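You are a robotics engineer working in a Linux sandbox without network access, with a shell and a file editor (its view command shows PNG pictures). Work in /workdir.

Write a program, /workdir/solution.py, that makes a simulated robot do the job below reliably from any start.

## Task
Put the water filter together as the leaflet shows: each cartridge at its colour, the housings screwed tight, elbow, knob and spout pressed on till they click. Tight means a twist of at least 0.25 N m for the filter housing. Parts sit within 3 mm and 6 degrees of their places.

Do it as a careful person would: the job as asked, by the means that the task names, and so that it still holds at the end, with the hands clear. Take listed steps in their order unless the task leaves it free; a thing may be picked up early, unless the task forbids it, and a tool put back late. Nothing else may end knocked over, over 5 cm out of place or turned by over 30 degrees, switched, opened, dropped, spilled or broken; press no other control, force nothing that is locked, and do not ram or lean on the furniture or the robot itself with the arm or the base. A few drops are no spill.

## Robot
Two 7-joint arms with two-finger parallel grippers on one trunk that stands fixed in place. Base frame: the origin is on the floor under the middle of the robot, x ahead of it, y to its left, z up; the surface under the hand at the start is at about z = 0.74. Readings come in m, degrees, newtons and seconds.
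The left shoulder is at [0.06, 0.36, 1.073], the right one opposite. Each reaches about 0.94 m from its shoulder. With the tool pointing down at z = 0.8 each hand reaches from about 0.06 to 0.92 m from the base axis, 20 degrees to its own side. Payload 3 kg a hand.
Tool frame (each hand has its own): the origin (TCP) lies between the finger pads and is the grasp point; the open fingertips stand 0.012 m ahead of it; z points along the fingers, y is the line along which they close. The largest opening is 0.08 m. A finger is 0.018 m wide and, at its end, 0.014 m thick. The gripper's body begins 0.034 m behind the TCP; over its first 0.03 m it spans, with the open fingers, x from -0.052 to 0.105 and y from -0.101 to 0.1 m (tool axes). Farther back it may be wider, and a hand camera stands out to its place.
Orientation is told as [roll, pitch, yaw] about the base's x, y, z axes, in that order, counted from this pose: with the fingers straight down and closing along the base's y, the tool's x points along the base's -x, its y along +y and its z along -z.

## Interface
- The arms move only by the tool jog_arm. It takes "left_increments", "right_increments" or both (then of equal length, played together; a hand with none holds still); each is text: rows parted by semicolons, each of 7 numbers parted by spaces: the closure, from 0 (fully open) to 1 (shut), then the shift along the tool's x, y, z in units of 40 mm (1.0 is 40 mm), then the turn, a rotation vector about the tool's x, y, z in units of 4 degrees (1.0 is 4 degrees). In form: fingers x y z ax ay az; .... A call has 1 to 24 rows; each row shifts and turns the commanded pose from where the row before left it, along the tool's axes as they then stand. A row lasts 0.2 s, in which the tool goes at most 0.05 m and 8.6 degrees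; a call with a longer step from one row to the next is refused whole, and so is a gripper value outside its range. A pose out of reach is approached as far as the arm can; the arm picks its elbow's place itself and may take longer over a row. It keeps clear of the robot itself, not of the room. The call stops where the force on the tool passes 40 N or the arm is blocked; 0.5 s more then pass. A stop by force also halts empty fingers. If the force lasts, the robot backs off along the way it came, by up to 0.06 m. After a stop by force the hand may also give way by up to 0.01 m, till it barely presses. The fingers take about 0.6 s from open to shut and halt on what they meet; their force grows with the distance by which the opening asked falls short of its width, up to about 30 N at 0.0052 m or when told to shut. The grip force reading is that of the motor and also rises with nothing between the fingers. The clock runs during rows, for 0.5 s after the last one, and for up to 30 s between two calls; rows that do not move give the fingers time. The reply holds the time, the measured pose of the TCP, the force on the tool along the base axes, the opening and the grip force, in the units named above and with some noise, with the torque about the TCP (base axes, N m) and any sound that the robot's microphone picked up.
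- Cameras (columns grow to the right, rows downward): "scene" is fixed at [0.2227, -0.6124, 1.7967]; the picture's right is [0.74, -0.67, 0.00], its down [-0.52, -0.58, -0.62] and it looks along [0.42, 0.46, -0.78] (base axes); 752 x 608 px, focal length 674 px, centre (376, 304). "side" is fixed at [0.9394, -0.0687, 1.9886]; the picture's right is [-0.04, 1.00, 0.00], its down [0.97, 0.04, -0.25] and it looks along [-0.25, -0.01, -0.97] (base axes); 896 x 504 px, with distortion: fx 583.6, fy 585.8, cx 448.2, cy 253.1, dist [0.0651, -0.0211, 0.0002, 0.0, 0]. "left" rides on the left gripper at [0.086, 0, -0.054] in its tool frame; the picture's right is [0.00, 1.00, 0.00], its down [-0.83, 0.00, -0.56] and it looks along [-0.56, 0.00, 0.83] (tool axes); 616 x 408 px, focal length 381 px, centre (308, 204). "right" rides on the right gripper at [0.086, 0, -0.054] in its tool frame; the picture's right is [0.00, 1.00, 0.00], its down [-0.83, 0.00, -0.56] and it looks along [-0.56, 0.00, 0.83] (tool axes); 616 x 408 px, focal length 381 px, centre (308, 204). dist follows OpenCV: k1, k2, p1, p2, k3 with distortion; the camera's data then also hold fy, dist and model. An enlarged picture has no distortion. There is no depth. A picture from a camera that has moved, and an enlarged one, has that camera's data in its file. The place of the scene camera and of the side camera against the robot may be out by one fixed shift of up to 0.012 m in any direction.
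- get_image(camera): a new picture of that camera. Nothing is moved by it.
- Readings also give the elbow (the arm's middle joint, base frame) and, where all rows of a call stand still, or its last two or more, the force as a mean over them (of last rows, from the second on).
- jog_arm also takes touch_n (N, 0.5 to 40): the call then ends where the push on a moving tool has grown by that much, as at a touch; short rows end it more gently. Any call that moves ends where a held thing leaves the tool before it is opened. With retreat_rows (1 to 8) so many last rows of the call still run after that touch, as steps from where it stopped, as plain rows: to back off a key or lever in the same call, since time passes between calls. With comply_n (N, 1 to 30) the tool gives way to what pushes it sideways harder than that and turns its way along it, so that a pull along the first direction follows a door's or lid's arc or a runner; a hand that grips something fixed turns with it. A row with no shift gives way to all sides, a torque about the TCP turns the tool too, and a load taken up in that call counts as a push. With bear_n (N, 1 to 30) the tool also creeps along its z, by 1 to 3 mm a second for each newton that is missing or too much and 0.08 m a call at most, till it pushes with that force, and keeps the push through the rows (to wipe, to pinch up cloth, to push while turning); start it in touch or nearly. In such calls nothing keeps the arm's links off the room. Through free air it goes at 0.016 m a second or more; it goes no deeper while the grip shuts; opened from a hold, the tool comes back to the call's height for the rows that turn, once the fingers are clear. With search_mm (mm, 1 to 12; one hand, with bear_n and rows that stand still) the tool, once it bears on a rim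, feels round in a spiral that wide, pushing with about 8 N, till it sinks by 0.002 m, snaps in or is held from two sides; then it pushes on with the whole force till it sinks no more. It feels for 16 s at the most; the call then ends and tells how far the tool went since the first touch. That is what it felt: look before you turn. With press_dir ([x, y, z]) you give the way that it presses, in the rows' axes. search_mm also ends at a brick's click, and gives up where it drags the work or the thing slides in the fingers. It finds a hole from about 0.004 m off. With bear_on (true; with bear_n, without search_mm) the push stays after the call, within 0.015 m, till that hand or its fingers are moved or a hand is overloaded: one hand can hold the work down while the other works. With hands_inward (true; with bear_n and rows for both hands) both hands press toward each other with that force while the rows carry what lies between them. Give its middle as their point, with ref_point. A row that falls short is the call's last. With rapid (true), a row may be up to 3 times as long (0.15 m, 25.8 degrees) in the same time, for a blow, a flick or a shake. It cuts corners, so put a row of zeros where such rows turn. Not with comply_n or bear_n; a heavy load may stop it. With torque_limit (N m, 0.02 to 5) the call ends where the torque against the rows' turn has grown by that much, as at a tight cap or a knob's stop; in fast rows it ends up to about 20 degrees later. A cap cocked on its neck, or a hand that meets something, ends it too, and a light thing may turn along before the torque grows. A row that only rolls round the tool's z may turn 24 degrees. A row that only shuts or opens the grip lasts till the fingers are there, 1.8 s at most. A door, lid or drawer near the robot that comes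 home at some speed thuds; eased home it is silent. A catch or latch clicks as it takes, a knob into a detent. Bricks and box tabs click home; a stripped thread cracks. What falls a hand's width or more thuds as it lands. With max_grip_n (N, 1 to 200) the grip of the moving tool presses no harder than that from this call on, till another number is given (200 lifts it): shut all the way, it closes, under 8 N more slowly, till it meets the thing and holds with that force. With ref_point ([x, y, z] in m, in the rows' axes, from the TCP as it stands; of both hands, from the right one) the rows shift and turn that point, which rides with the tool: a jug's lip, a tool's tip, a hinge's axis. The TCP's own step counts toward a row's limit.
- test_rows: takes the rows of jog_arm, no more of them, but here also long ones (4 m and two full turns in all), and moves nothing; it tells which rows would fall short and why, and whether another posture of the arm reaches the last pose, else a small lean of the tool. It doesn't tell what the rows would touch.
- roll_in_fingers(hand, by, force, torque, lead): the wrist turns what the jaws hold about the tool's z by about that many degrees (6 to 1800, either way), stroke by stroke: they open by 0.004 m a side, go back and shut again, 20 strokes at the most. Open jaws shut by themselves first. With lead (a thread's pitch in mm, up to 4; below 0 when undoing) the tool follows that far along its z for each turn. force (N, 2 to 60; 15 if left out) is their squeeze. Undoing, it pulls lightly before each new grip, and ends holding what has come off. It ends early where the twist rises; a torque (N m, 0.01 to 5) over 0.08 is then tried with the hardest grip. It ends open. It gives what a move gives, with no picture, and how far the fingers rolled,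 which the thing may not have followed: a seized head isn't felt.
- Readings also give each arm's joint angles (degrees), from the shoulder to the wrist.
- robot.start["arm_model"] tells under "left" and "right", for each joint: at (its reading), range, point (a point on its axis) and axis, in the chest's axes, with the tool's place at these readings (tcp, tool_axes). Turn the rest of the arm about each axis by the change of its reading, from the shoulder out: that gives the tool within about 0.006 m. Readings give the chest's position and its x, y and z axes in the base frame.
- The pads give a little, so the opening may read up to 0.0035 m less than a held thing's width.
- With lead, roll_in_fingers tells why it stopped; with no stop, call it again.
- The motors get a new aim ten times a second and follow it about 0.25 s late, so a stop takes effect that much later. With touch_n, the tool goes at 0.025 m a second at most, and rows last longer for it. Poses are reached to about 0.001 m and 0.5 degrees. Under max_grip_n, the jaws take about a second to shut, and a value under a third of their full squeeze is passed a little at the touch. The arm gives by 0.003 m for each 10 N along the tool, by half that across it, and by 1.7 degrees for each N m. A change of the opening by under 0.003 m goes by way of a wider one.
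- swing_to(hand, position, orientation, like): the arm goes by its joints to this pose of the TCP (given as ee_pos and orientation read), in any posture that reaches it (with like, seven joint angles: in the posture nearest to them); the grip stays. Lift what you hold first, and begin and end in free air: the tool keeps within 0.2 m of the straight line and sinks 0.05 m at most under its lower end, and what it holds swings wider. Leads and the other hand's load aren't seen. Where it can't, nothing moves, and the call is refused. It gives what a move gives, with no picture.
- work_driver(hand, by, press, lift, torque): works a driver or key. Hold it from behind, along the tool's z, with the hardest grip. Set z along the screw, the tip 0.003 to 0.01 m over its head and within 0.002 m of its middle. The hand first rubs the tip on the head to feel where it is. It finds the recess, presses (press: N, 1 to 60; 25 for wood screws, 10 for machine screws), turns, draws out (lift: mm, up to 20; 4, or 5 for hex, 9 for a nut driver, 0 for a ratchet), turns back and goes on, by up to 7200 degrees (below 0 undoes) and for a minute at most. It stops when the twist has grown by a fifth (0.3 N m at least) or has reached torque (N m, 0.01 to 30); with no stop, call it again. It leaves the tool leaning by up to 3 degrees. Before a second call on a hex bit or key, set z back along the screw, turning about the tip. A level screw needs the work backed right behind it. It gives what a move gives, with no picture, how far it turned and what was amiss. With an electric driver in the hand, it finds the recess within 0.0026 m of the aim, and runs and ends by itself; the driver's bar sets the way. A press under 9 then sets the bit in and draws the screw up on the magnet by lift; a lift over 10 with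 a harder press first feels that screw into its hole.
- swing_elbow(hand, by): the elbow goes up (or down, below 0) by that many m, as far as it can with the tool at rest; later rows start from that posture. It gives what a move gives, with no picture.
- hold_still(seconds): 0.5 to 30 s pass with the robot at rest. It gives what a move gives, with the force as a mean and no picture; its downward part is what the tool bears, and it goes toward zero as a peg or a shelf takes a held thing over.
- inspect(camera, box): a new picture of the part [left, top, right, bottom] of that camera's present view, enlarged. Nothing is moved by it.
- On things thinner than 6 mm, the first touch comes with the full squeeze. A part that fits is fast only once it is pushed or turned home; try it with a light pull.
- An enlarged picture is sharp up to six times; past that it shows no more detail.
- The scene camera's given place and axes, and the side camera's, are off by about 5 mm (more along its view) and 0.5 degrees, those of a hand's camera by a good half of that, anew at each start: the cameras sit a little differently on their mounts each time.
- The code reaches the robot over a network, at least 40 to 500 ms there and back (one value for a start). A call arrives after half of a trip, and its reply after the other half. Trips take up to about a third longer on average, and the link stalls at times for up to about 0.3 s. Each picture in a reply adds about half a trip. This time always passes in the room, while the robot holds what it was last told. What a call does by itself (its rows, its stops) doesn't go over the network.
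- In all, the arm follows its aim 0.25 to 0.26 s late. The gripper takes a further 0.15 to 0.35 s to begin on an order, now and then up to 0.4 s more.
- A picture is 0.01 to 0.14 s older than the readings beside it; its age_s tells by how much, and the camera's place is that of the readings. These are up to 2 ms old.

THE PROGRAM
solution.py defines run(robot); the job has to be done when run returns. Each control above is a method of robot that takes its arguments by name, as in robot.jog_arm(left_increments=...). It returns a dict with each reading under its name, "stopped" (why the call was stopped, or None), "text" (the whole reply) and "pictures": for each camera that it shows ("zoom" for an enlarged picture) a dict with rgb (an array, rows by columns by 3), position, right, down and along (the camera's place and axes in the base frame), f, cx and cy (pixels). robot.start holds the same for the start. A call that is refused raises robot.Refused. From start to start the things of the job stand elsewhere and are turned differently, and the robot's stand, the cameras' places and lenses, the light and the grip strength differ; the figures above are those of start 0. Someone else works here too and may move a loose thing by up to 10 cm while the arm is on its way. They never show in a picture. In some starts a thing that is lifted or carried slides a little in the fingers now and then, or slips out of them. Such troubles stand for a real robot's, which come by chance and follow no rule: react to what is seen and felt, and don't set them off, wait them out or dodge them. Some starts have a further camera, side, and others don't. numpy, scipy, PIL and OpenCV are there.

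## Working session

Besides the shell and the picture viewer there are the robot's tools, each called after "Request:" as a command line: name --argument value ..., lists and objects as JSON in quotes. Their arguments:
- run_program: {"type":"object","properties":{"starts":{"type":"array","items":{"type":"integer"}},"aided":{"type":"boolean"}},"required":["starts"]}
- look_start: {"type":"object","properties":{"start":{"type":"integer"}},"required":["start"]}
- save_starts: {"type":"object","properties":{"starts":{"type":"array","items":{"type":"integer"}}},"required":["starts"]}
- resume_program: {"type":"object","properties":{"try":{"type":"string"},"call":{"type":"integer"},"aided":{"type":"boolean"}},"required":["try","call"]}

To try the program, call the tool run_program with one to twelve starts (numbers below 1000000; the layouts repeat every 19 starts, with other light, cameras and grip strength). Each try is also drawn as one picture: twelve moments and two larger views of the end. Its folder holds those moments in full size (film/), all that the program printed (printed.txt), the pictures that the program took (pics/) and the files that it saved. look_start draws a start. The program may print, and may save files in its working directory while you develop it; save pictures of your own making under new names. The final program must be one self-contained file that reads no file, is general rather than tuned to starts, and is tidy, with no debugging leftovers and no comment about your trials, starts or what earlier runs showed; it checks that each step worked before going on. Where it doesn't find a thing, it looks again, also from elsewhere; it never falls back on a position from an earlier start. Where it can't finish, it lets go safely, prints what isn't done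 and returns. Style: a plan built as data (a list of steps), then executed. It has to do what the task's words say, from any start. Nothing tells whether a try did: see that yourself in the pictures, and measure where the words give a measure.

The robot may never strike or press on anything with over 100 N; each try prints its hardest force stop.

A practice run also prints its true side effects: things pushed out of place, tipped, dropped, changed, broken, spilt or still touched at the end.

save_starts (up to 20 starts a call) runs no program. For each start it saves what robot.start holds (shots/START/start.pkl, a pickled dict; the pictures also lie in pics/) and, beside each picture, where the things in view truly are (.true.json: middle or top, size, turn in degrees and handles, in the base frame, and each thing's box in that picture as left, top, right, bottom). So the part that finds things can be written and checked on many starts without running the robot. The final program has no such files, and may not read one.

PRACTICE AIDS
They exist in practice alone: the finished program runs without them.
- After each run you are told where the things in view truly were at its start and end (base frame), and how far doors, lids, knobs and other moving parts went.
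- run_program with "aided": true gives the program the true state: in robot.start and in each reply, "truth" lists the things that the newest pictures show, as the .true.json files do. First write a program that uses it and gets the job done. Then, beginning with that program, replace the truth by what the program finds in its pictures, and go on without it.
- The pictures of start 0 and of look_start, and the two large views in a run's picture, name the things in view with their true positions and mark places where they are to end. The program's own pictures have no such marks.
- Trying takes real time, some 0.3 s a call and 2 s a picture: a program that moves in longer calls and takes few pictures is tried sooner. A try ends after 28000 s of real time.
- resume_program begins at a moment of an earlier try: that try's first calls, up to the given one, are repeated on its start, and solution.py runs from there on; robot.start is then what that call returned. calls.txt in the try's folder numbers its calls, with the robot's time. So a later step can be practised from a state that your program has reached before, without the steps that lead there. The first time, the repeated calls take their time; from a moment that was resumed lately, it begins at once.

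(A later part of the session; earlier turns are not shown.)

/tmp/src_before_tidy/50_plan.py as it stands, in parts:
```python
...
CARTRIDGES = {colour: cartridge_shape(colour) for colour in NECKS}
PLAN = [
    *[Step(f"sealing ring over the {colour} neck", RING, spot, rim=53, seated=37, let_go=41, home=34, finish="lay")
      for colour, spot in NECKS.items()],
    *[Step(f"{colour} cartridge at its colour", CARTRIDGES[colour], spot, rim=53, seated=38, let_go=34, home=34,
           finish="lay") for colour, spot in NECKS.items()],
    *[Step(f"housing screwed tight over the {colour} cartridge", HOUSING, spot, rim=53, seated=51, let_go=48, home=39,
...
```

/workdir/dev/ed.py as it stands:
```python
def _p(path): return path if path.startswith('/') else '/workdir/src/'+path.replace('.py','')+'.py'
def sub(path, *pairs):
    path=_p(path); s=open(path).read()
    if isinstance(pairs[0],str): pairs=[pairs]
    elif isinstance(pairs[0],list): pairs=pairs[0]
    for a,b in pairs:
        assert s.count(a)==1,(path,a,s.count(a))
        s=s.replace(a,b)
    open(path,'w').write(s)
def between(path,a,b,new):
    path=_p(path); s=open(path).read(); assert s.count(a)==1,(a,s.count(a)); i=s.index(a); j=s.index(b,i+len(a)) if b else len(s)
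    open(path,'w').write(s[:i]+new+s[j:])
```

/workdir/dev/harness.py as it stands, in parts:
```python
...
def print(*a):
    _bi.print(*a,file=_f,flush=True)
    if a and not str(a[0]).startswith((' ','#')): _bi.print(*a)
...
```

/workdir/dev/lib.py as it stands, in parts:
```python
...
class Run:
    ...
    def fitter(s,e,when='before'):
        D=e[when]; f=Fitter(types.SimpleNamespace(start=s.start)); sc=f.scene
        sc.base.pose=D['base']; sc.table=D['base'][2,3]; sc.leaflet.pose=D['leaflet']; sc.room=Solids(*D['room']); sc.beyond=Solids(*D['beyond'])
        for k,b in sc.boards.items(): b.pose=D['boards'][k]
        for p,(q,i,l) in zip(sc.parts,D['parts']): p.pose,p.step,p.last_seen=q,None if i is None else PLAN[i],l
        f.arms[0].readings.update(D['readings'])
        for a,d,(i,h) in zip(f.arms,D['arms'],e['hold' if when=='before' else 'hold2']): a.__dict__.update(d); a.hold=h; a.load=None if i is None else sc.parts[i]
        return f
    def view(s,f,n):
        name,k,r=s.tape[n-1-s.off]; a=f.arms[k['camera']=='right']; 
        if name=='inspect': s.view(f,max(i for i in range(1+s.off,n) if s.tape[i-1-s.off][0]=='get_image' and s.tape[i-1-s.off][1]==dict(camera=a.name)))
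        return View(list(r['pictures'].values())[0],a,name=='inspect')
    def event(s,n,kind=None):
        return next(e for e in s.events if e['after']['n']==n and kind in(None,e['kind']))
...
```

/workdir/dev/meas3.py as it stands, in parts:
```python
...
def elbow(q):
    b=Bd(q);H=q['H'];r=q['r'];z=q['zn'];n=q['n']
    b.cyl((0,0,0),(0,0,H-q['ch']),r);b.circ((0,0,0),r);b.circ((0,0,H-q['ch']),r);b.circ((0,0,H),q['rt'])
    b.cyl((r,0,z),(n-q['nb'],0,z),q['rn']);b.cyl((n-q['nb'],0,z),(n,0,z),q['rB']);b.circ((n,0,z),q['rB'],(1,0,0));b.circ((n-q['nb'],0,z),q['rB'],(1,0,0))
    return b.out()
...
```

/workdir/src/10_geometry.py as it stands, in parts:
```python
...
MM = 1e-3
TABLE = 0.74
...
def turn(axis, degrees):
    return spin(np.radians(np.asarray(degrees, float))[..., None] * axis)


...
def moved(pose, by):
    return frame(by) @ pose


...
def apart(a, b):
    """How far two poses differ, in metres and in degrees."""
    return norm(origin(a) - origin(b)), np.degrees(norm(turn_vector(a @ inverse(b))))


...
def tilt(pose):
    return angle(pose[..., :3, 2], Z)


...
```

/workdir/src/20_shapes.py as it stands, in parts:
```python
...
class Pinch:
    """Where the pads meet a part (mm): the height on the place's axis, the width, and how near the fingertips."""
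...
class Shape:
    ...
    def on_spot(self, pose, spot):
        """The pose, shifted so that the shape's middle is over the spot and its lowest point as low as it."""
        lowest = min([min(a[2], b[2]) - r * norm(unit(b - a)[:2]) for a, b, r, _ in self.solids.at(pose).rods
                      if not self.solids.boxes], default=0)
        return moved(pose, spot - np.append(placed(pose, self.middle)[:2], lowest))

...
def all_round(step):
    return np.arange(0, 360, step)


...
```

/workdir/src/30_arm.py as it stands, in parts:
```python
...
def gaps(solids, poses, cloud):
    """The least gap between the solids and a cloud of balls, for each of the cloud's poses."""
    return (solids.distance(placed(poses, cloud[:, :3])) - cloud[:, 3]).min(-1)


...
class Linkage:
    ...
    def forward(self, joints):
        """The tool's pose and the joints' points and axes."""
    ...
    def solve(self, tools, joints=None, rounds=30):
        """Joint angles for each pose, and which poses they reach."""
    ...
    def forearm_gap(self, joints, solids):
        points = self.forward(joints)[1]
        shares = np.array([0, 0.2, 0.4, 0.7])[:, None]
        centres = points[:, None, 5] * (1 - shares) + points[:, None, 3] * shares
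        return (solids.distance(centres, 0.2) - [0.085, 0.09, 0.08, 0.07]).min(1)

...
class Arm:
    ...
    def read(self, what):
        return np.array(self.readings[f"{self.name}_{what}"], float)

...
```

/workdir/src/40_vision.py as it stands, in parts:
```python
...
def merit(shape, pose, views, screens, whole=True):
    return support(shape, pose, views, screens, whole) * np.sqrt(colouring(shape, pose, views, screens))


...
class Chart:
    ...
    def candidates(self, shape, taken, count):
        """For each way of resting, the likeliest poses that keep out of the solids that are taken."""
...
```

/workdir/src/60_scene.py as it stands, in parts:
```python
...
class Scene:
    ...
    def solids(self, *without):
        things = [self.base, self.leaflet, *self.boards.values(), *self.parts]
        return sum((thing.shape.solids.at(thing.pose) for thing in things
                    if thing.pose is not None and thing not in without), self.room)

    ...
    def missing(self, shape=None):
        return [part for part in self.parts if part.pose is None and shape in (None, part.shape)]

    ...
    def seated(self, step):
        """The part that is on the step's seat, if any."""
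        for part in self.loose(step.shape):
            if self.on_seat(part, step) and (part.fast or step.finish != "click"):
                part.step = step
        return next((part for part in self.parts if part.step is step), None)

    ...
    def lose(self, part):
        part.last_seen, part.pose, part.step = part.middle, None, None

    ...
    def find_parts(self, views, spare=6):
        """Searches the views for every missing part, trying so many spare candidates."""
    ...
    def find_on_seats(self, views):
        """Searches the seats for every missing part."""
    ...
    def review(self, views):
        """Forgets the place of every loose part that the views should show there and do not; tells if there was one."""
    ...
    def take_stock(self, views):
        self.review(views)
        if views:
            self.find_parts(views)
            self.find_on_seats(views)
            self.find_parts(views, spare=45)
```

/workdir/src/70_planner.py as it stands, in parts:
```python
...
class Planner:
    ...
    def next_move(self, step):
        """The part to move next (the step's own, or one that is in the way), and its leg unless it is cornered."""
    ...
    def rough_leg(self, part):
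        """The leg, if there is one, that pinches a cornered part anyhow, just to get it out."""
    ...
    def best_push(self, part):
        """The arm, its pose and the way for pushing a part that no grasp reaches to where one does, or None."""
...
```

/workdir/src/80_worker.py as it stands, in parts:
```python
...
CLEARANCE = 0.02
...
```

View /workdir/runs/026_start61/film/11_554s.png

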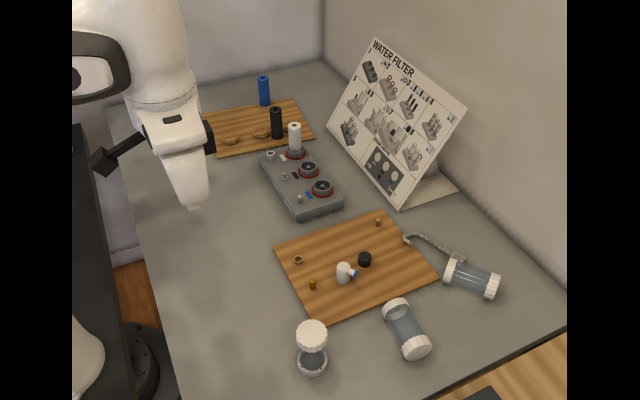

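```bash
cd /workdir/dev; export OMP_NUM_THREADS=1; python - <<'EOF'
from ed import sub
sub('30_arm',[('''        shares = np.array([0, 0.2, 0.4, 0.7])[:, None]
''','''        shares = np.array([0, 0.2, 0.4, 0.7, 1])[:, None]
'''),('''[0.085, 0.09, 0.08, 0.07]''','''[0.085, 0.09, 0.08, 0.07, 0.11]'''),
('''    def forearm_gap(self, joints, solids):
''','''    def forearm_gap(self, joints, solids):
        """For each posture, the least gap between the solids and the arm from its wrist to its elbow."""
'''),
('''        """Joint angles for each pose, and which poses they reach."""''','''        """Joint angles for each pose, and which poses they reach.  All but the last 12 rounds also right the elbow."""''')])
sub('80_worker',[('''            postures, reached = arm.linkage.solve(ends, postures)
            way = arm.linkage.forward(np.linspace(*postures, 24))[0]
            clear = gaps(obstacles, way, cloud)
''','''            postures, reached = arm.linkage.solve(ends, postures, rounds=12)
            joints = np.linspace(*postures, 24)
            way = arm.linkage.forward(joints)[0]
            clear = np.minimum(gaps(obstacles, way, cloud), arm.linkage.forearm_gap(joints, obstacles) + CLEARANCE / 2)
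''')])
EOF
cat > t_course.py <<'EOF'
from lib import *
# replays every swing of the runs: true start posture -> 'like' posture; prints the tight ones
for name in sys.argv[1:]:
    R=Run(name); out=[]
    ev=R.events
    for i,(nm,k,r) in enumerate(R.tape):
        if nm!='swing_to' or i<60: continue
        e=[e for e in ev if e['after']['n']<=i+1]
        if not e: continue
        f=R.fitter(e[-1],'after'); a=f.arms[k['hand']=='right']
        prev=next(R.tape[j][2] for j in range(i-1,-1,-1) if f"{a.name}_joint angles" in R.tape[j][2])
        J=np.linspace(np.radians(prev[f"{a.name}_joint angles"]),np.radians(r[f"{a.name}_joint angles"]),24)
        g=a.linkage.forearm_gap(J,f.scene.room).min(); j3=np.degrees(np.abs(J[[0,-1],2]))
        if g<0.015 or j3.max()>30: out.append(f"{i+1}{a.name[0]}:g{g*1e3:.0f} j{j3[0]:.0f}>{j3[1]:.0f}")
    print(name,' '.join(out[:14]),flush=True)
EOF
python t_course.py 026_start{51,52,53,57,58,59} > /tmp/a.txt & python t_course.py 026_start{60,61,62,63,65,67}; wait; cat /tmp/a.txt
python - <<'EOF'
from lib import *
for name in ('026_start57','026_start58','026_start59','026_start63','026_start65','026_start67'):
    R=Run(name); L=open(f'/workdir/runs/{name}/log.txt').read().split('\n')
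    for i,l in enumerate(L):
        if 'otherwise than' in l:
            leg=next(x for x in L[i::-1] if x.startswith('# LEG')); w=L[i-1]
            n=int(next(x for x in L[i::-1] if x.startswith('  ')).split()[0]); e=R.event(n,'watch'); f0,f1=R.fitter(e),R.fitter(e,'after'); p0,p1=f0.scene.parts[e['part']],f1.scene.parts[e['part']]
            print(name[-2:],n,leg[6:110],'| moved',(p1.middle-p0.middle)*1e3,round(apart(p0.pose,p1.pose)[1],1))
EOF
```

```text
026_start60 360l:g90 j0>51 362l:g90 j51>51 429l:g90 j0>46 431l:g90 j46>45 522r:g90 j3>67 524r:g90 j67>62
026_start61 223l:g-13 j13>51 225l:g-17 j51>43 226l:g-17 j43>5 242l:g-14 j15>51 244l:g-27 j51>48 245l:g-27 j48>1 261l:g-13 j14>51 263l:g-27 j51>48 264l:g-27 j48>5 280l:g-12 j15>51 282l:g-27 j51>48 283l:g-27 j48>3 299l:g-14 j14>51 301l:g-27 j51>48
026_start62 275r:g90 j2>58 277r:g90 j58>0 338r:g90 j1>58 340r:g90 j58>0 401r:g90 j3>58 403r:g90 j58>0 464r:g90 j2>58 466r:g90 j58>0 527r:g90 j2>58 529r:g90 j58>0 590r:g90 j4>58 592r:g90 j58>0 653r:g90 j2>58 655r:g90 j58>0
026_start63 304l:g90 j0>37 306l:g90 j37>37 376r:g90 j0>46 378r:g90 j46>45 469r:g90 j1>58 471r:g90 j58>55 512r:g90 j51>43 514r:g90 j46>55 516r:g90 j55>53 531r:g90 j52>37 535r:g90 j38>2
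026_start65 309l:g90 j0>59 311l:g90 j59>58 380l:g90 j0>49 382l:g90 j49>49 449l:g90 j0>43 451l:g90 j43>43 499l:g90 j39>45 503l:g90 j45>0
026_start67 381l:g90 j1>43 383l:g90 j43>43 450l:g90 j0>61 452l:g90 j61>61 482l:g90 j31>1 559r:g90 j0>62 561r:g90 j62>59 767l:g90 j2>91 770l:g90 j91>73 782l:g90 j58>0 797l:g90 j0>92 800l:g90 j92>72 811l:g90 j92>2
026_start51 301l:g90 j0>57 303l:g90 j57>57 489l:g90 j3>56 491l:g90 j56>52 592l:g90 j4>48 594l:g90 j48>44 762r:g90 j0>46 765r:g90 j46>33 775r:g90 j43>1
026_start52 315l:g90 j0>41 317l:g90 j41>40 386r:g90 j0>67 388r:g90 j67>58 428r:g90 j55>30 432r:g90 j31>2 490r:g90 j0>53 492r:g90 j53>47 650r:g90 j10>36 654r:g90 j38>1
026_start53 411l:g90 j0>52 413l:g90 j52>52 484l:g90 j0>45 486l:g90 j45>45 576r:g90 j2>72 578r:g90 j72>60 674r:g90 j13>41 676r:g90 j41>0 737r:g90 j15>41 739r:g90 j41>0 800r:g90 j15>41 802r:g90 j41>0 863r:g90 j14>41 865r:g90 j41>1
026_start57 
026_start58 304l:g90 j0>41 306l:g90 j41>40 401r:g90 j2>66 403r:g90 j66>57 494r:g90 j1>54 496r:g90 j54>46
026_start59 281l:g90 j0>59 283l:g90 j59>59 349l:g90 j0>50 351l:g90 j50>49 418l:g90 j0>43 420l:g90 j43>43
57 656 spout [ 926.9 -317.   754.5] tilt 94 -> [552.6 -34.5 755.9] right p18 a-37 t28 r-167/-14 c18.0 f0 swNone | moved [-0.7 -0.4 -3.8] 8.8
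58 746 spout [624.8 -97.9 845.1] tilt 0 -> home right p5 a-10 t10 r-88/90 c1.1 f270 sw178.1540406305678 | moved [  0.2 -49.6  -3. ] 178.2
59 564 spout [ 825.8 -126.7  753.5] tilt 89 -> [509.8  91.6 755.1] right p3 a75 t14 r147/-180 c17.8 f0 swNone | moved [ 0.7  0.6 -0.6] 5.9
63 642 spout [ 854.8 -273.   758.9] tilt 94 -> home right p2 a60 t34 r-97/89 c15.4 f180 swNone | moved [-0.1  0.9 -1.1] 4.1
65 540 elbow [634.9 -34.4 755.6] tilt 77 -> [461.1  61.  755.6] left p1 a90 t13 r51/180 c18.4 f0 swNone | moved [ 0.6 -2.4 -2.6] 25.6
65 589 elbow [417.   48.9 756.6] tilt 89 -> [459.6 188.7 740.6] left p3 a-60 t30 r-129/-80 c7.8 f10 swNone | moved [ 0.1  1.2 -3.2] 23.9
65 740 spout [631.1   4.  845.1] tilt 0 -> home right p5 a0 t0 r102/90 c0.5 f-90 sw-11.80258166869885 | moved [-5.3 -1.2 -3. ] 12.2
67 794 spout [415.6   5.3 753.8] tilt 96 -> home right p0 a-75 t21 r57/-90 c10.4 f190 swNone | moved [ 0.2  1.  -3.4] 10.4
```

```bash
cd /workdir/dev; export OMP_NUM_THREADS=1; python - <<'EOF'
from ed import sub
sub('20_shapes',[('''    def may_rest(self, headings=(0,), lean=0, roll=0, floor=4):
        attitude = self.on_spot(turn(Y, lean) @ turn(Z, roll), (TABLE + floor * MM) * Z)
        self.rests.append(turn(Z, headings) @ attitude)
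''','''    def resting(self, headings=(0,), lean=0, roll=0, floor=4):
        return turn(Z, headings) @ self.on_spot(turn(Y, lean) @ turn(Z, roll), (TABLE + floor * MM) * Z)

    def may_rest(self, *how, **where):
        self.rests.append(self.resting(*how, **where))

    @cached_property
    def slants(self):
        """Ways in which it may come to rest propped against something."""
        leans = (25, 50, 72) + (108, 130) * (not self.reversible)
        return [np.concatenate([self.resting(all_round(12), lean, roll) for roll in self.rolls]) for lean in leans]
'''),
('''        self.pinches, self.stands, self.glossy = [], True, False
''','''        self.pinches, self.rolls = [], [0]
        self.stands, self.reversible, self.glossy = True, False, False
'''),
('''    shape.pinches = [Pinch(2.4, 56, 7), Pinch(2.4, 56, 10.7, cost=0.8)]
''','''    shape.pinches = [Pinch(2.4, 56, 7), Pinch(2.4, 56, 10.7, cost=0.8)]
    shape.reversible = True
'''),
('''    shape.may_rest(all_round(12), lean=60)
''','''    shape.may_rest(all_round(12), lean=60)
    shape.reversible = True
'''),
('''    shape.pinches = [Pinch(23, 13, 7), Pinch(21, 13, 11, cost=0.8)]
''','''    shape.pinches = [Pinch(23, 13, 7), Pinch(21, 13, 11, cost=0.8)]
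    shape.reversible = True
'''),
('''    shape.twins = list(turn(Z, all_round(30)))
''','''    shape.twins, shape.rolls = list(turn(Z, all_round(30))), all_round(60)
'''),
('''    shape.twins = list(turn(Z, all_round(12)))
''','''    shape.twins, shape.rolls = list(turn(Z, all_round(12))), [-120, -90, -60, 60, 90, 120]
''')])
sub('70_planner','''if shape in CARTRIDGES.values() and tilt(part.pose) > 30:''','''if shape.reversible and tilt(part.pose) > 30:''')
sub('40_vision',[('''    def candidates(self, shape, taken, count):
        """For each way of resting, the likeliest poses that keep out of the solids that are taken."""
        cells = self.cells
        for rests in shape.rests:
            found, marks = [], []
''','''    def candidates(self, shape, taken, count, lift=0, aslant=False):
        """For each way of resting, raised by the lift, the likeliest poses that keep out of the taken solids."""
        cells = self.cells
        for rests in shape.slants if aslant else shape.rests:
            rests, found, marks = moved(rests, lift * Z), [], []
''')])
sub('60_scene',[('''    def find_parts(self, views, spare=6):
''','''    def find_parts(self, views, spare=6, lift=0, aslant=False):
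'''),('''self.solids() + self.beyond, len(missing) + spare)''','''self.solids() + self.beyond, len(missing) + spare, lift, aslant)'''),
('''    def take_stock(self, views):
        self.review(views)
        if views:
            self.find_parts(views)
            self.find_on_seats(views)
            self.find_parts(views, spare=45)
''','''    def take_stock(self, views):
        """Searches for what is missing: on the table, on the seats, on the base's deck, and propped against things."""
        self.review(views)
        if views:
            self.find_parts(views)
            self.find_on_seats(views)
            self.find_parts(views, lift=0.03)
            self.find_parts(views, spare=45)
            for lift in 0, 0.015, 0.03:
                self.find_parts(views, lift=lift, aslant=True)
''')])
EOF
cat > t_search.py <<'EOF'
from lib import *
# name:a:b  -> take_stock on the pictures of calls a..b with the scene as it was before
for arg in sys.argv[1:]:
    name,a,b=arg.split(':'); a,b=int(a),int(b); R=Run(name)
    e=[e for e in R.events if e['after']['n']<=a][-1]; f=R.fitter(e,'after'); sc=f.scene
    for x in f.arms:
        if x.load: sc.lose(x.load); x.load=None
    views=[]
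    for n in range(a,b+1):
        nm,k,r=R.tape[n-1]
        if nm=='get_image': views.append(R.view(f,n))
        else: f.arms[0].readings.update(r)
    miss=sc.missing(); fp=sc.find_parts
    def g(v,*aa,**k):
        m=sc.missing(); t=time.time(); fp(v,*aa,**k)
        if m: print('  ',k,[(p.shape.name,p.middle*1e3,round(tilt(p.pose)),round(merit(p.shape,p.pose,v,sc.solids(p)),2)) for p in m if p.pose is not None],f'{time.time()-t:.0f}s',flush=True)
    sc.find_parts=g
    print(arg,len(views),[p.shape.name for p in miss]); sc.take_stock(views)
    if miss and miss[0].pose is not None:
        step=next(s for s in PLAN if not sc.seated(s)); part,leg=f.planner.next_move(step)
        print('   next',part.shape.name,leg and (round(leg.cost,1),leg.arm.name,bool(leg.site.step)), 'rough' if not leg and f.planner.rough_leg(part) else '', 'push' if not leg and f.planner.best_push(part) else '')
EOF
grep -n "look_for\|^# base" ../runs/026_start53/log.txt | tail -2; python t_search.py 026_start53:630:637 026_start53:638:677 026_start61:197:205 > /tmp/a.txt & python t_search.py 026_start62:232:239 026_start62:240:278 026_start61:207:224; wait; cat /tmp/a.txt
```

```text
748:# base True [-0.1  0.1  0. ] -0.20 sup 0.86 err [-0.6  1.  16.7] tilt 0.0/0 hd -0/-90.0
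780:# base True [ 0. -0.  0.] -0.19 sup 0.79 err [-0.6  0.9 16.7] tilt 0.0/0 hd -0/-90.0
026_start62:232:239 3 []
026_start62:240:278 18 ['blue cartridge']
   {} [] 14s
   {'lift': 0.03} [('blue cartridge', array([696.8, 257.1, 821.9]), 0, np.float64(0.67))] 15s
   next blue cartridge (np.float64(0.0), 'left', True)  
026_start61:207:224 9 ['black cartridge']
   {} [('black cartridge', array([693.5, 149.9, 796.5]), 0, np.float64(0.7))] 6s
   next black cartridge (np.float64(0.0), 'left', True)  
026_start53:630:637 2 []
026_start53:638:677 19 ['strainer']
   {} [] 5s
   {'lift': 0.03} [('strainer', array([611.3,  84.4, 779.7]), 91, np.float64(0.46))] 5s
   next strainer (np.float64(3.8), 'left', True)  
026_start61:197:205 3 []
```

```bash
cd /workdir; cat build.sh; wc -l src/*.py; cat dev/harness.py
```

```text
#!/bin/bash
# build.sh [RESUME] [STEPS]
cd /workdir; cat src/*.py > solution.py
if [ "$1" != final ]; then echo "RESUME=${1:-None}; STEPS=${2:-None}" >> solution.py; cat dev/harness.py >> solution.py; fi
python -c "import ast;ast.parse(open('/workdir/solution.py').read())"
   209 src/10_geometry.py
   297 src/20_shapes.py
   216 src/30_arm.py
   311 src/40_vision.py
    42 src/50_plan.py
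   238 src/60_scene.py
   392 src/70_planner.py
   193 src/80_worker.py
   384 src/85_fitter.py
  2282 total

# ================= DEV HARNESS =================
import time as _t, pickle as _pk, traceback as _tb, os as _os, builtins as _bi
_f=open('log.txt','a')
def print(*a):
    _bi.print(*a,file=_f,flush=True)
    if a and not str(a[0]).startswith((' ','#')): _bi.print(*a)
np.set_printoptions(precision=1,suppress=True,linewidth=200)
NAMES={'housing':'filter housing','blue cartridge':'mineral cartridge','black cartridge':'carbon cartridge','white cartridge':'sediment cartridge','ring':'sealing ring','knob':'tap knob','elbow':'inlet elbow','strainer':'thimble strainer','spout':'swivel spout','base':'water filter base'}
LIMIT=3300; TROUBLES=9; PROBE=0
class Proxy:
    def __init__(s,r): s.r=r; s.start=r.start; s.Refused=r.Refused; s.n=0; s.truth=r.start.get('truth'); s.tape=[]; s.t0=_t.time(); s.npic=0; s.troubles=0
    def __getattr__(s,name):
        f=getattr(s.r,name)
        def call(**k):
            if _t.time()-s.t0>LIMIT or s.troubles>TROUBLES: raise RuntimeError('harness limit')
            s.n+=1
            try: r=f(**k)
            except s.r.Refused as e:
                print('  ',s.n,name,'REFUSED',e,k); s.n-=1; raise
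            if r.get('truth') is not None: s.truth=r['truth']
            s.tape.append((name,k,r))
            h=k.get('hand') or k.get('camera') or ('left' if 'left_increments' in k else 'right' if 'right_increments' in k else s.h); s.h=h
            if name in('get_image','inspect'): s.npic+=1; print('  ',s.n,name,h,k.get('box',''),'pic',s.npic); return r
            rows=k.get(h+'_increments'); o={a:b for a,b in k.items() if 'increments' not in a and a not in('hand','position','orientation','like')}
            extra=[l for l in r['text'].split('\n') if not l.startswith(('left_','right_','chest','time','stops so','left joints','right joints','truth'))]
            print('  ',s.n,f"t{r['time']:.0f}",name[:5],h[0],(rows.count(';')+1,rows[:4]) if rows else '',o or '',np.array(r[h+'_ee_pos'])*1e3,r[h+'_orientation'],'F',r.get(h+'_mean force',r[h+'_wrist_force']),'M',r[h+'_moment'],'w',r[h+'_grip_width'],[e.replace('the force on the tool changed by as much as was asked','TOUCH')[:110] for e in extra] or '')
            return r
        return call
def _err(P,th):
    if not P.truth or th.pose is None: return ''
    T=[t for t in P.truth if t['name']==NAMES[th.shape.name]]
    if not T: return 'notruth'
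    t=min(T,key=lambda t:norm(th.middle-t['centre'])); return f"err {(th.middle-t['centre'])*1e3} tilt {tilt(th.pose):.1f}/{t.get('tilt')} hd {heading(th.pose):.0f}/{t.get('yaw')}"
def _wrap(cls,name,after=None,before=None):
    f=getattr(cls,name)
    def g(self,*a,**k):
        if before: before(self,*a,**k)
        r=f(self,*a,**k)
        if after: after(self,r,*a,**k)
        return r
    setattr(cls,name,g)
def _sup(self,th,views,**k): return f"sup {support(th.shape,th.pose,views,self.scene.solids(th),**k):.2f}"
_wrap(Fitter,'watch',lambda s,r,arm,part,*a,**k:print('# watch',part.shape.name,origin(part.pose)*1e3,_err(s.robot,part)))
def _b(s,arm,view): s._h=arm.hold
def _a(s,r,arm,view):
    p=view.tool@arm.hold; q=view.tool@s._h
    print('# load',arm.load.shape.name,'dtool',(origin(arm.hold)-origin(s._h))*1e3,np.degrees(turn_vector(arm.hold@inverse(s._h))),f'sup {support(arm.load.shape,p,[view],s.scene.solids(arm.load),whole=False):.2f}',_err(s.robot,arm.load))
_wrap(Fitter,'see_load',_a,_b)
def _b(s,*a): s._p=s.scene.base.pose
_wrap(Fitter,'see_base',lambda s,r,views,*a:print('# base',r,(origin(s.scene.base.pose)-origin(s._p))*1e3,f'{heading(s.scene.base.pose):.2f}',_sup(s,s.scene.base,views,whole=False),_err(s.robot,s.scene.base)),_b)
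def _leg(s,part,leg):
    G,W,O=grasp_table(part.shape); r,c=np.argwhere(np.abs(G-leg.grasp).max((2,3))<1e-9)[0]
    pk=leg.start@leg.grasp; pt=leg.site.pose@turn(Z,leg.facing)@leg.grasp
    print(f"# LEG {part.shape.name} {part.middle*1e3} tilt {tilt(part.pose):.0f} -> {'home' if leg.site.final and leg.site.step else 'seat' if leg.site.step else origin(leg.site.pose)*1e3} {leg.arm.name} p{r//len(LEANS)} a{LEANS[r%len(LEANS)]} t{180-tilt(pk):.0f} r{lean_and_roll(pk)[1]:.0f}/{lean_and_roll(pt)[1]:.0f} c{leg.cost:.1f} f{leg.facing:.0f} sw{leg.sweep}")
_wrap(Fitter,'carry',lambda s,r,part,leg:print('# carried',part.shape.name,leg.site.step and (np.array(s.scene.misfit(part,leg.site.step)),s.scene.on_seat(part,leg.site.step))),_leg)
_wrap(Fitter,'lift_out',None,lambda s,part,leg:print(f"# ROUGH {part.shape.name} {part.middle*1e3} tilt {tilt(part.pose):.0f} {leg.arm.name} t{180-tilt(leg.start@leg.grasp):.0f} c{leg.cost:.1f} w{leg.width}"))
_wrap(Fitter,'push_free',None,lambda s,part:print(f"# PUSH {part.shape.name} {part.middle*1e3} tilt {tilt(part.pose):.0f}"))
_wrap(Fitter,'get_ready',lambda s,r:[print('# found',p.shape.name,None if p.pose is None else p.middle*1e3) for p in s.scene.parts]+[print('# lens',origin(a.lens)*1e3,np.degrees(turn_vector(a.lens)),origin(a.mount)*1e3) for a in s.arms])
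def _state(s):
    sc=s.scene; ix=lambda st:None if st is None else PLAN.index(st)
    return dict(base=sc.base.pose,leaflet=sc.leaflet.pose,boards={k:b.pose for k,b in sc.boards.items()},parts=[(p.pose,ix(p.step),p.last_seen) for p in sc.parts],fast=[p.fast for p in sc.parts],room=(sc.room.rods,sc.room.boxes),beyond=(sc.beyond.rods,sc.beyond.boxes),
                arms=[dict(closure=a.closure,mount=a.mount,lens=a.lens) for a in s.arms],readings={k:v for k,v in s.arms[0].readings.items() if k!='pictures'},n=s.robot.n)
def _ck(s,step):
    i=PLAN.index(step); print(f'# STEP {i} {step.name} at call {s.robot.n} real {_t.time()-s.robot.t0:.0f}s cpu {_t.process_time():.0f}s')
    if 'start0' not in dir(s): s.start0=1; _pk.dump({k:v for k,v in s.robot.start.items()},open('start.pkl','wb'))
    _pk.dump(_state(s),open(f'state{i}.pkl','wb'))

def _att(s,name,action):
    try: return action()
    except (Trouble,s.robot.Refused) as t:
        s.robot.troubles+=1; print(f"{name[:12]}..{name[-12:]}: {str(t).replace('the force on the tool changed by as much as was asked','TOUCH').split(';')[0][:100]}")
Fitter.attempt=_att
EVENTS=[]
def _events(name):
    f=getattr(Fitter,name)
    def g(s,*a,**k):
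        ix=lambda p:None if p is None else s.scene.parts.index(p)
        e=dict(kind=name,before=_state(s),hold=[(ix(x.load),x.hold) for x in s.arms],part=next((ix(x) for x in a if isinstance(x,Thing)),None)); EVENTS.append(e)
        try: return f(s,*a,**k)
        finally: e.update(after=_state(s),hold2=[(ix(x.load),x.hold) for x in s.arms],truth=s.robot.truth)
    setattr(Fitter,name,g)
for _n in('watch','see_load','see_base','look_back','look_for_lost'): _events(_n)
_run=run
def run(robot):
    P=Proxy(robot)
    if RESUME:
        D=_pk.load(open(f'/workdir/runs/{RESUME[0]}/state{RESUME[1]}.pkl','rb')); S=_pk.load(open(f'/workdir/runs/{RESUME[0]}/start.pkl','rb'))
        P.start=dict(S,**D['readings']); P.n=D['n']
        def ready(s):
            sc=s.scene; sc.base.pose=D['base']; sc.table=D['base'][2,3]; sc.leaflet.pose=D['leaflet']; sc.room=Solids(*D['room']); sc.beyond=Solids(*D['beyond'])
            for k,b in sc.boards.items(): b.pose=D['boards'][k]
            for p,(q,i,l) in zip(sc.parts,D['parts']): p.pose,p.step,p.last_seen=q,None if i is None else PLAN[i],l
            for a,d in zip(s.arms,D['arms']): a.__dict__.update(d); a.linkage=Linkage(S['arm_model'][a.name],np.array(S['chest position']))
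            return True
        Fitter.get_ready=ready
    if PROBE:
        a=Arm(P,'right',dict(P.start))
        for lean,x0 in (45,.925),(0,.84):
            T=[frame([x0+.003*i,-.36,.75])@turn(Y,-lean)@POINTING_DOWN for i in range(14)]
            print('# probe',lean,robot.test_rows(**a.rows(T))['text'][:900])
    per=Fitter.persist
    def persist(s,name,action,tries):
        step=next((x for x in PLAN if x.name==name),None)
        if step:
            if (RESUME and PLAN.index(step)<RESUME[1]) or (STEPS and PLAN.index(step) not in STEPS): return True
            if STEPS and PLAN.index(step)>8 and 8 not in STEPS and not hasattr(s,'ghost'):
                s.ghost=1
                for i,x in enumerate(PLAN):
                    if i in (6,7,8,10,11) and i not in STEPS: s.scene.room+=x.shape.solids.at(s.scene.seat(x,x.home,x.facing or 0))
            _ck(s,step)
        return per(s,name,action,tries)
    Fitter.persist=persist
    try: _run(P)
    except Exception: print('CRASH',_tb.format_exc()[-(500 if 'harness limit' not in _tb.format_exc() else 28):])
    print(f'# END real {_t.time()-P.t0:.0f}s cpu {_t.process_time():.0f}s pics {P.npic}')
    _pk.dump((P.start,P.tape),open('tape.pkl','wb')); _pk.dump((P.n-len(P.tape),EVENTS),open('events.pkl','wb'))
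```

```bash
cd /workdir; cat src/80_worker.py
```

```text
# ------------------------------------------------------------------------------ moving and looking

CRUISING = 0.155
CLEARANCE = 0.02
GENTLE = 0.012

# Where the left hand's camera stands and what it looks at, from the base; the right hand mirrors them.
OVERVIEWS = [((-0.30, 0.10, 0.45), (-0.02, 0.10)), ((-0.20, 0.25, 0.45), (0.05, 0.0))]
CLOSE_UPS = [((-0.22, 0.0, 0.18), (0, 0)), ((-0.11, 0.16, 0.25), (0, 0)), ((-0.08, 0.03, 0.30), (0, 0))]
ROUNDABOUT = [((-0.15, 0.10, 0.34), (0, 0)), ((-0.15, -0.10, 0.34), (0, 0)), ((-0.03, 0.03, 0.38), (0, 0))]
SURVEYS = [[((-0.10, 0.12, 0.45), (0.02, 0.40)), ((-0.10, 0.33, 0.44), (0.10, 0.36)),
            ((-0.07, 0.44, 0.42), (0.06, 0.15)), ((-0.42, 0.32, 0.44), (-0.18, 0.33))],
           [((-0.05, 0.05, 0.36), (0.08, 0.05)), ((-0.02, 0.22, 0.36), (0.14, 0.25)),
            ((-0.02, 0.45, 0.36), (0.14, 0.45)), ((-0.25, 0.48, 0.36), (-0.10, 0.48)),
            ((-0.25, 0.25, 0.36), (-0.10, 0.25)), ((-0.33, 0.08, 0.36), (-0.22, 0.05)),
            ((-0.33, 0.0, 0.40), (-0.33, 0.16))]]


class Worker:
    """The robot's two arms and what they know: carries hands about and takes pictures."""

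    def __init__(self, robot):
        self.robot, readings = robot, dict(robot.start)
        self.arms = [Arm(robot, name, readings) for name in ("left", "right")]
        self.scene = Scene()
        self.planner = Planner(self.scene, self.arms)

    def nearest_arm(self, point):
        return max(self.arms, key=lambda arm: arm.side * point[1])

    def check(self, arm, stopped, what):
        """Raises Trouble if the load is gone or the move was stopped."""
        if arm.load:
            arm.load.pose = arm.tool @ arm.hold
            if arm.opening < 0.004:
                raise Trouble(f"the {arm.load.shape.name} slipped out")
        if stopped:
            raise Trouble(f"{what}: {stopped}")

    def course(self, arm, goal):
        """The lowest crossing to over the goal that clears all that is known, or else the roomiest.

        Returns its two ends, the posture at the far one, and whether it is tighter in between than at either.
        """
        postures = np.array([arm.joints, arm.linkage.solve(goal[None])[0][0]])
        cloud, obstacles, ends, courses = arm.cloud(), self.scene.solids(arm.load), np.array([arm.tool, goal]), []
        hanging = (rotated(ends, cloud[:, :3])[..., 2] - cloud[:, 3]).min()
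        for height in TABLE + CRUISING - hanging + np.arange(0, 0.2, 0.03):
            ends[:, 2, 3] = np.maximum(ends[:, 2, 3], height)
            postures, reached = arm.linkage.solve(ends, postures, rounds=12)
            joints = np.linspace(*postures, 24)
            way = arm.linkage.forward(joints)[0]
            clear = np.minimum(gaps(obstacles, way, cloud), arm.linkage.forearm_gap(joints, obstacles) + CLEARANCE / 2)
            pinched = clear.min() < min(0.006, clear[0] - 2 * MM, clear[-1] - 2 * MM)
            courses.append((min(clear.min(), CLEARANCE), -height,
                            *np.where(reached[:, None, None], ends, way[[0, -1]]), postures[1], pinched))
            if clear.min() >= min(CLEARANCE, 0.8 * clear[0], 0.8 * clear[-1]):
                break
        return max(courses, key=lambda option: option[:2])[2:]

    def hover(self, arm, goal):
        """Brings the hand over the goal: up, then across by its joints; by way of its home, if the way is tight."""
        for other in self.arms:
            if other is not arm and apart(other.tool, other.home)[0] > 0.1 and goal is not arm.home:
                self.park(other)
        over_here, over_there, posture, tight = self.course(arm, goal)
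        if tight and goal is not arm.home:
            self.park(arm)
            over_here, over_there, posture, _ = self.course(arm, goal)
        if apart(arm.tool, over_here)[0] > 0.008:
            self.check(arm, arm.go(over_here, 0.03), "rising")
        self.check(arm, arm.swing(over_there, posture), "crossing")

    def travel(self, arm, goal):
        self.hover(arm, goal)
        if apart(arm.tool, goal)[0] > 0.003:
            self.check(arm, arm.go(goal, GENTLE, rest=2), "coming down")

    def park(self, arm):
        self.hover(arm, arm.home)

    def look(self, arm, points=None):
        """A view from the hand, enlarged round the points if any are given."""
        if points is None:
            return View(self.robot.get_image(camera=arm.name)["pictures"][arm.name], arm)
        lens = self.robot.start["pictures"][arm.name]
        size = np.array(lens["rgb"].shape[1::-1])
        local = placed(inverse(arm.tool @ arm.mount @ arm.lens), points)
        pixels = np.clip(local[:, :2] / np.maximum(local[:, 2:], 0.01) * lens["f"] + [lens["cx"], lens["cy"]], 0, size)
        half = size / 2 * np.clip(((np.ptp(pixels, axis=0) + 40) / size).max(), 1 / 4, 1)
        middle = np.clip((pixels.min(0) + pixels.max(0)) / 2, half, size - half)
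        box = np.round([*(middle - half), *(middle + half)]).tolist()
        return View(self.robot.inspect(camera=arm.name, box=box)["pictures"]["zoom"], arm, enlarged=True)

    def close_view(self, arm, shape, poses):
        return self.look(arm, placed(np.array(poses), shape.skin[:, :3]).reshape(-1, 3))

    def step_aside(self, arm, tool):
        """Hovers beside the pose, for a view from another side."""
        inward = unit((arm.linkage.shoulder - origin(tool)) * [1, 1, 0])
        aside = tool[:3, 1] * np.sign(dot(tool[:3, 1], inward)) * [1, 1, 0]
        poses = moved(tool, 0.06 * np.array([aside, -aside, inward]))
        room = gaps(self.scene.room, moved(poses, 0.1 * Z), arm.cloud())
        self.hover(arm, poses[np.minimum(room, 1.5 * CLEARANCE).argmax()])

    def view_from(self, arm, eye, target):
        """A view of the target from the eye, or from as near to it as the hand can safely get."""
        shifts = np.linspace(0, 0.2, 21)[:, None] * unit((arm.linkage.shoulder - eye) * [1, 1, 0])
        eyes = eye + np.vstack([shifts, shifts + 0.05 * Z, shifts + 0.1 * Z])
        along = unit(target - eyes)
        right = unit(np.cross(Z, along))
        tools = frame(eyes, np.stack([right, np.cross(along, right), along], -1)) @ inverse(arm.mount)
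        obstacles = self.scene.solids(arm.load)
        usable = (self.planner.arm_cost(arm, tools, obstacles)[0] < 1.5) & (gaps(obstacles, tools, arm.cloud()) > 0.035)
        if not usable.any():
            return []
        self.travel(arm, tools[usable.argmax()])
        return [self.look(arm)]

    def views_from(self, arm, centre, stations):
        mirror = np.array([1, arm.side, 1])
        return [view for eye, target in stations
                for view in self.view_from(arm, centre + mirror * eye, centre + mirror * [*target, 0.02])]

    def find_base(self, arms):
        """Looks over the table in front of the robot till the base is seen."""
        ahead, views = np.array([0.72, 0, TABLE]), []
        for station in OVERVIEWS:
            for arm in arms:
                views += self.views_from(arm, ahead, [station])
                if views and self.scene.find_base(views):
                    return views
        raise Trouble("the base is not to be seen")

    def get_ready(self):
        """Finds the base, fits both cameras' mounts to it, and finds all else."""
        scene = self.scene
        for arm in self.arms:
            arm.grip(FULL_OPENING)
            self.park(arm)
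        self.arms[0].wait(1)
        for arm in self.arms:
            arm.mount = inverse(arm.tool) @ self.look(arm).mount
        self.find_base(self.arms)
        close, wide = [], []
        for arm in self.arms:
            views = self.views_from(arm, origin(scene.base.pose), OVERVIEWS[:1] + CLOSE_UPS)
            close += views
            wide += [views[0], views[-1], *self.views_from(arm, origin(scene.base.pose), SURVEYS[0])]
        pose = fit(BASE, scene.base.pose, close, (8, 6, 5, 4) + NEAR + FINE[-2:], (10, (0.1, 0.1, 5)), Solids(),
                   calibrate=self.arms)
        scene.table = pose[2, 3]
        scene.shift_base(pose)
        scene.find_furniture(wide)
        for _ in range(2):
            scene.find_parts(wide)
        self.search()
        return True

    def look_for_lost(self):
        """Looks round every place where a part has just gone missing."""
        scene = self.scene
        for part in scene.missing():
            if part.pose is None and part.last_seen is not None:
                spot, part.last_seen = np.append(part.last_seen[:2], TABLE), None
                views = self.views_from(self.nearest_arm(spot), spot, ROUNDABOUT)
                if norm(spot - origin(scene.base.pose)) < 0.2:
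                    self.see_base(views, 3)
                scene.take_stock(views)

    def search(self, shape=None):
        """Looks all over the table, from ever more places, while a part (of the shape, if one is given) is missing."""
        scene = self.scene
        for survey in SURVEYS[::-1]:
            if scene.missing(shape):
                centre, stations = origin(scene.base.pose), OVERVIEWS[:1] + CLOSE_UPS[-1:] + survey
                scene.take_stock([view for arm in self.arms for view in self.views_from(arm, centre, stations)])
                scene.mirages.clear()

    def see_base(self, views, slack):
        """Refits the base, which may have slid by about the slack (mm).  Tells if it is there, for all one sees."""
        scene = self.scene
        screens = scene.solids(scene.base)
        if sum(view.shows(placed(scene.base.pose, BASE.edges[:, :3]), screens).sum() for view in views) < 25:
            return True
        pose = fit(BASE, scene.base.pose, views, WIDE[1:] + FINE if slack > 2 else NEAR[1:] + FINE,
                   ((slack, slack, 0.05), (0.02, 0.02, 0.5 * slack)), screens)
        if support(BASE, pose, views, screens, whole=False) < 0.3:
            return False
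        scene.shift_base(pose)
        return True
```

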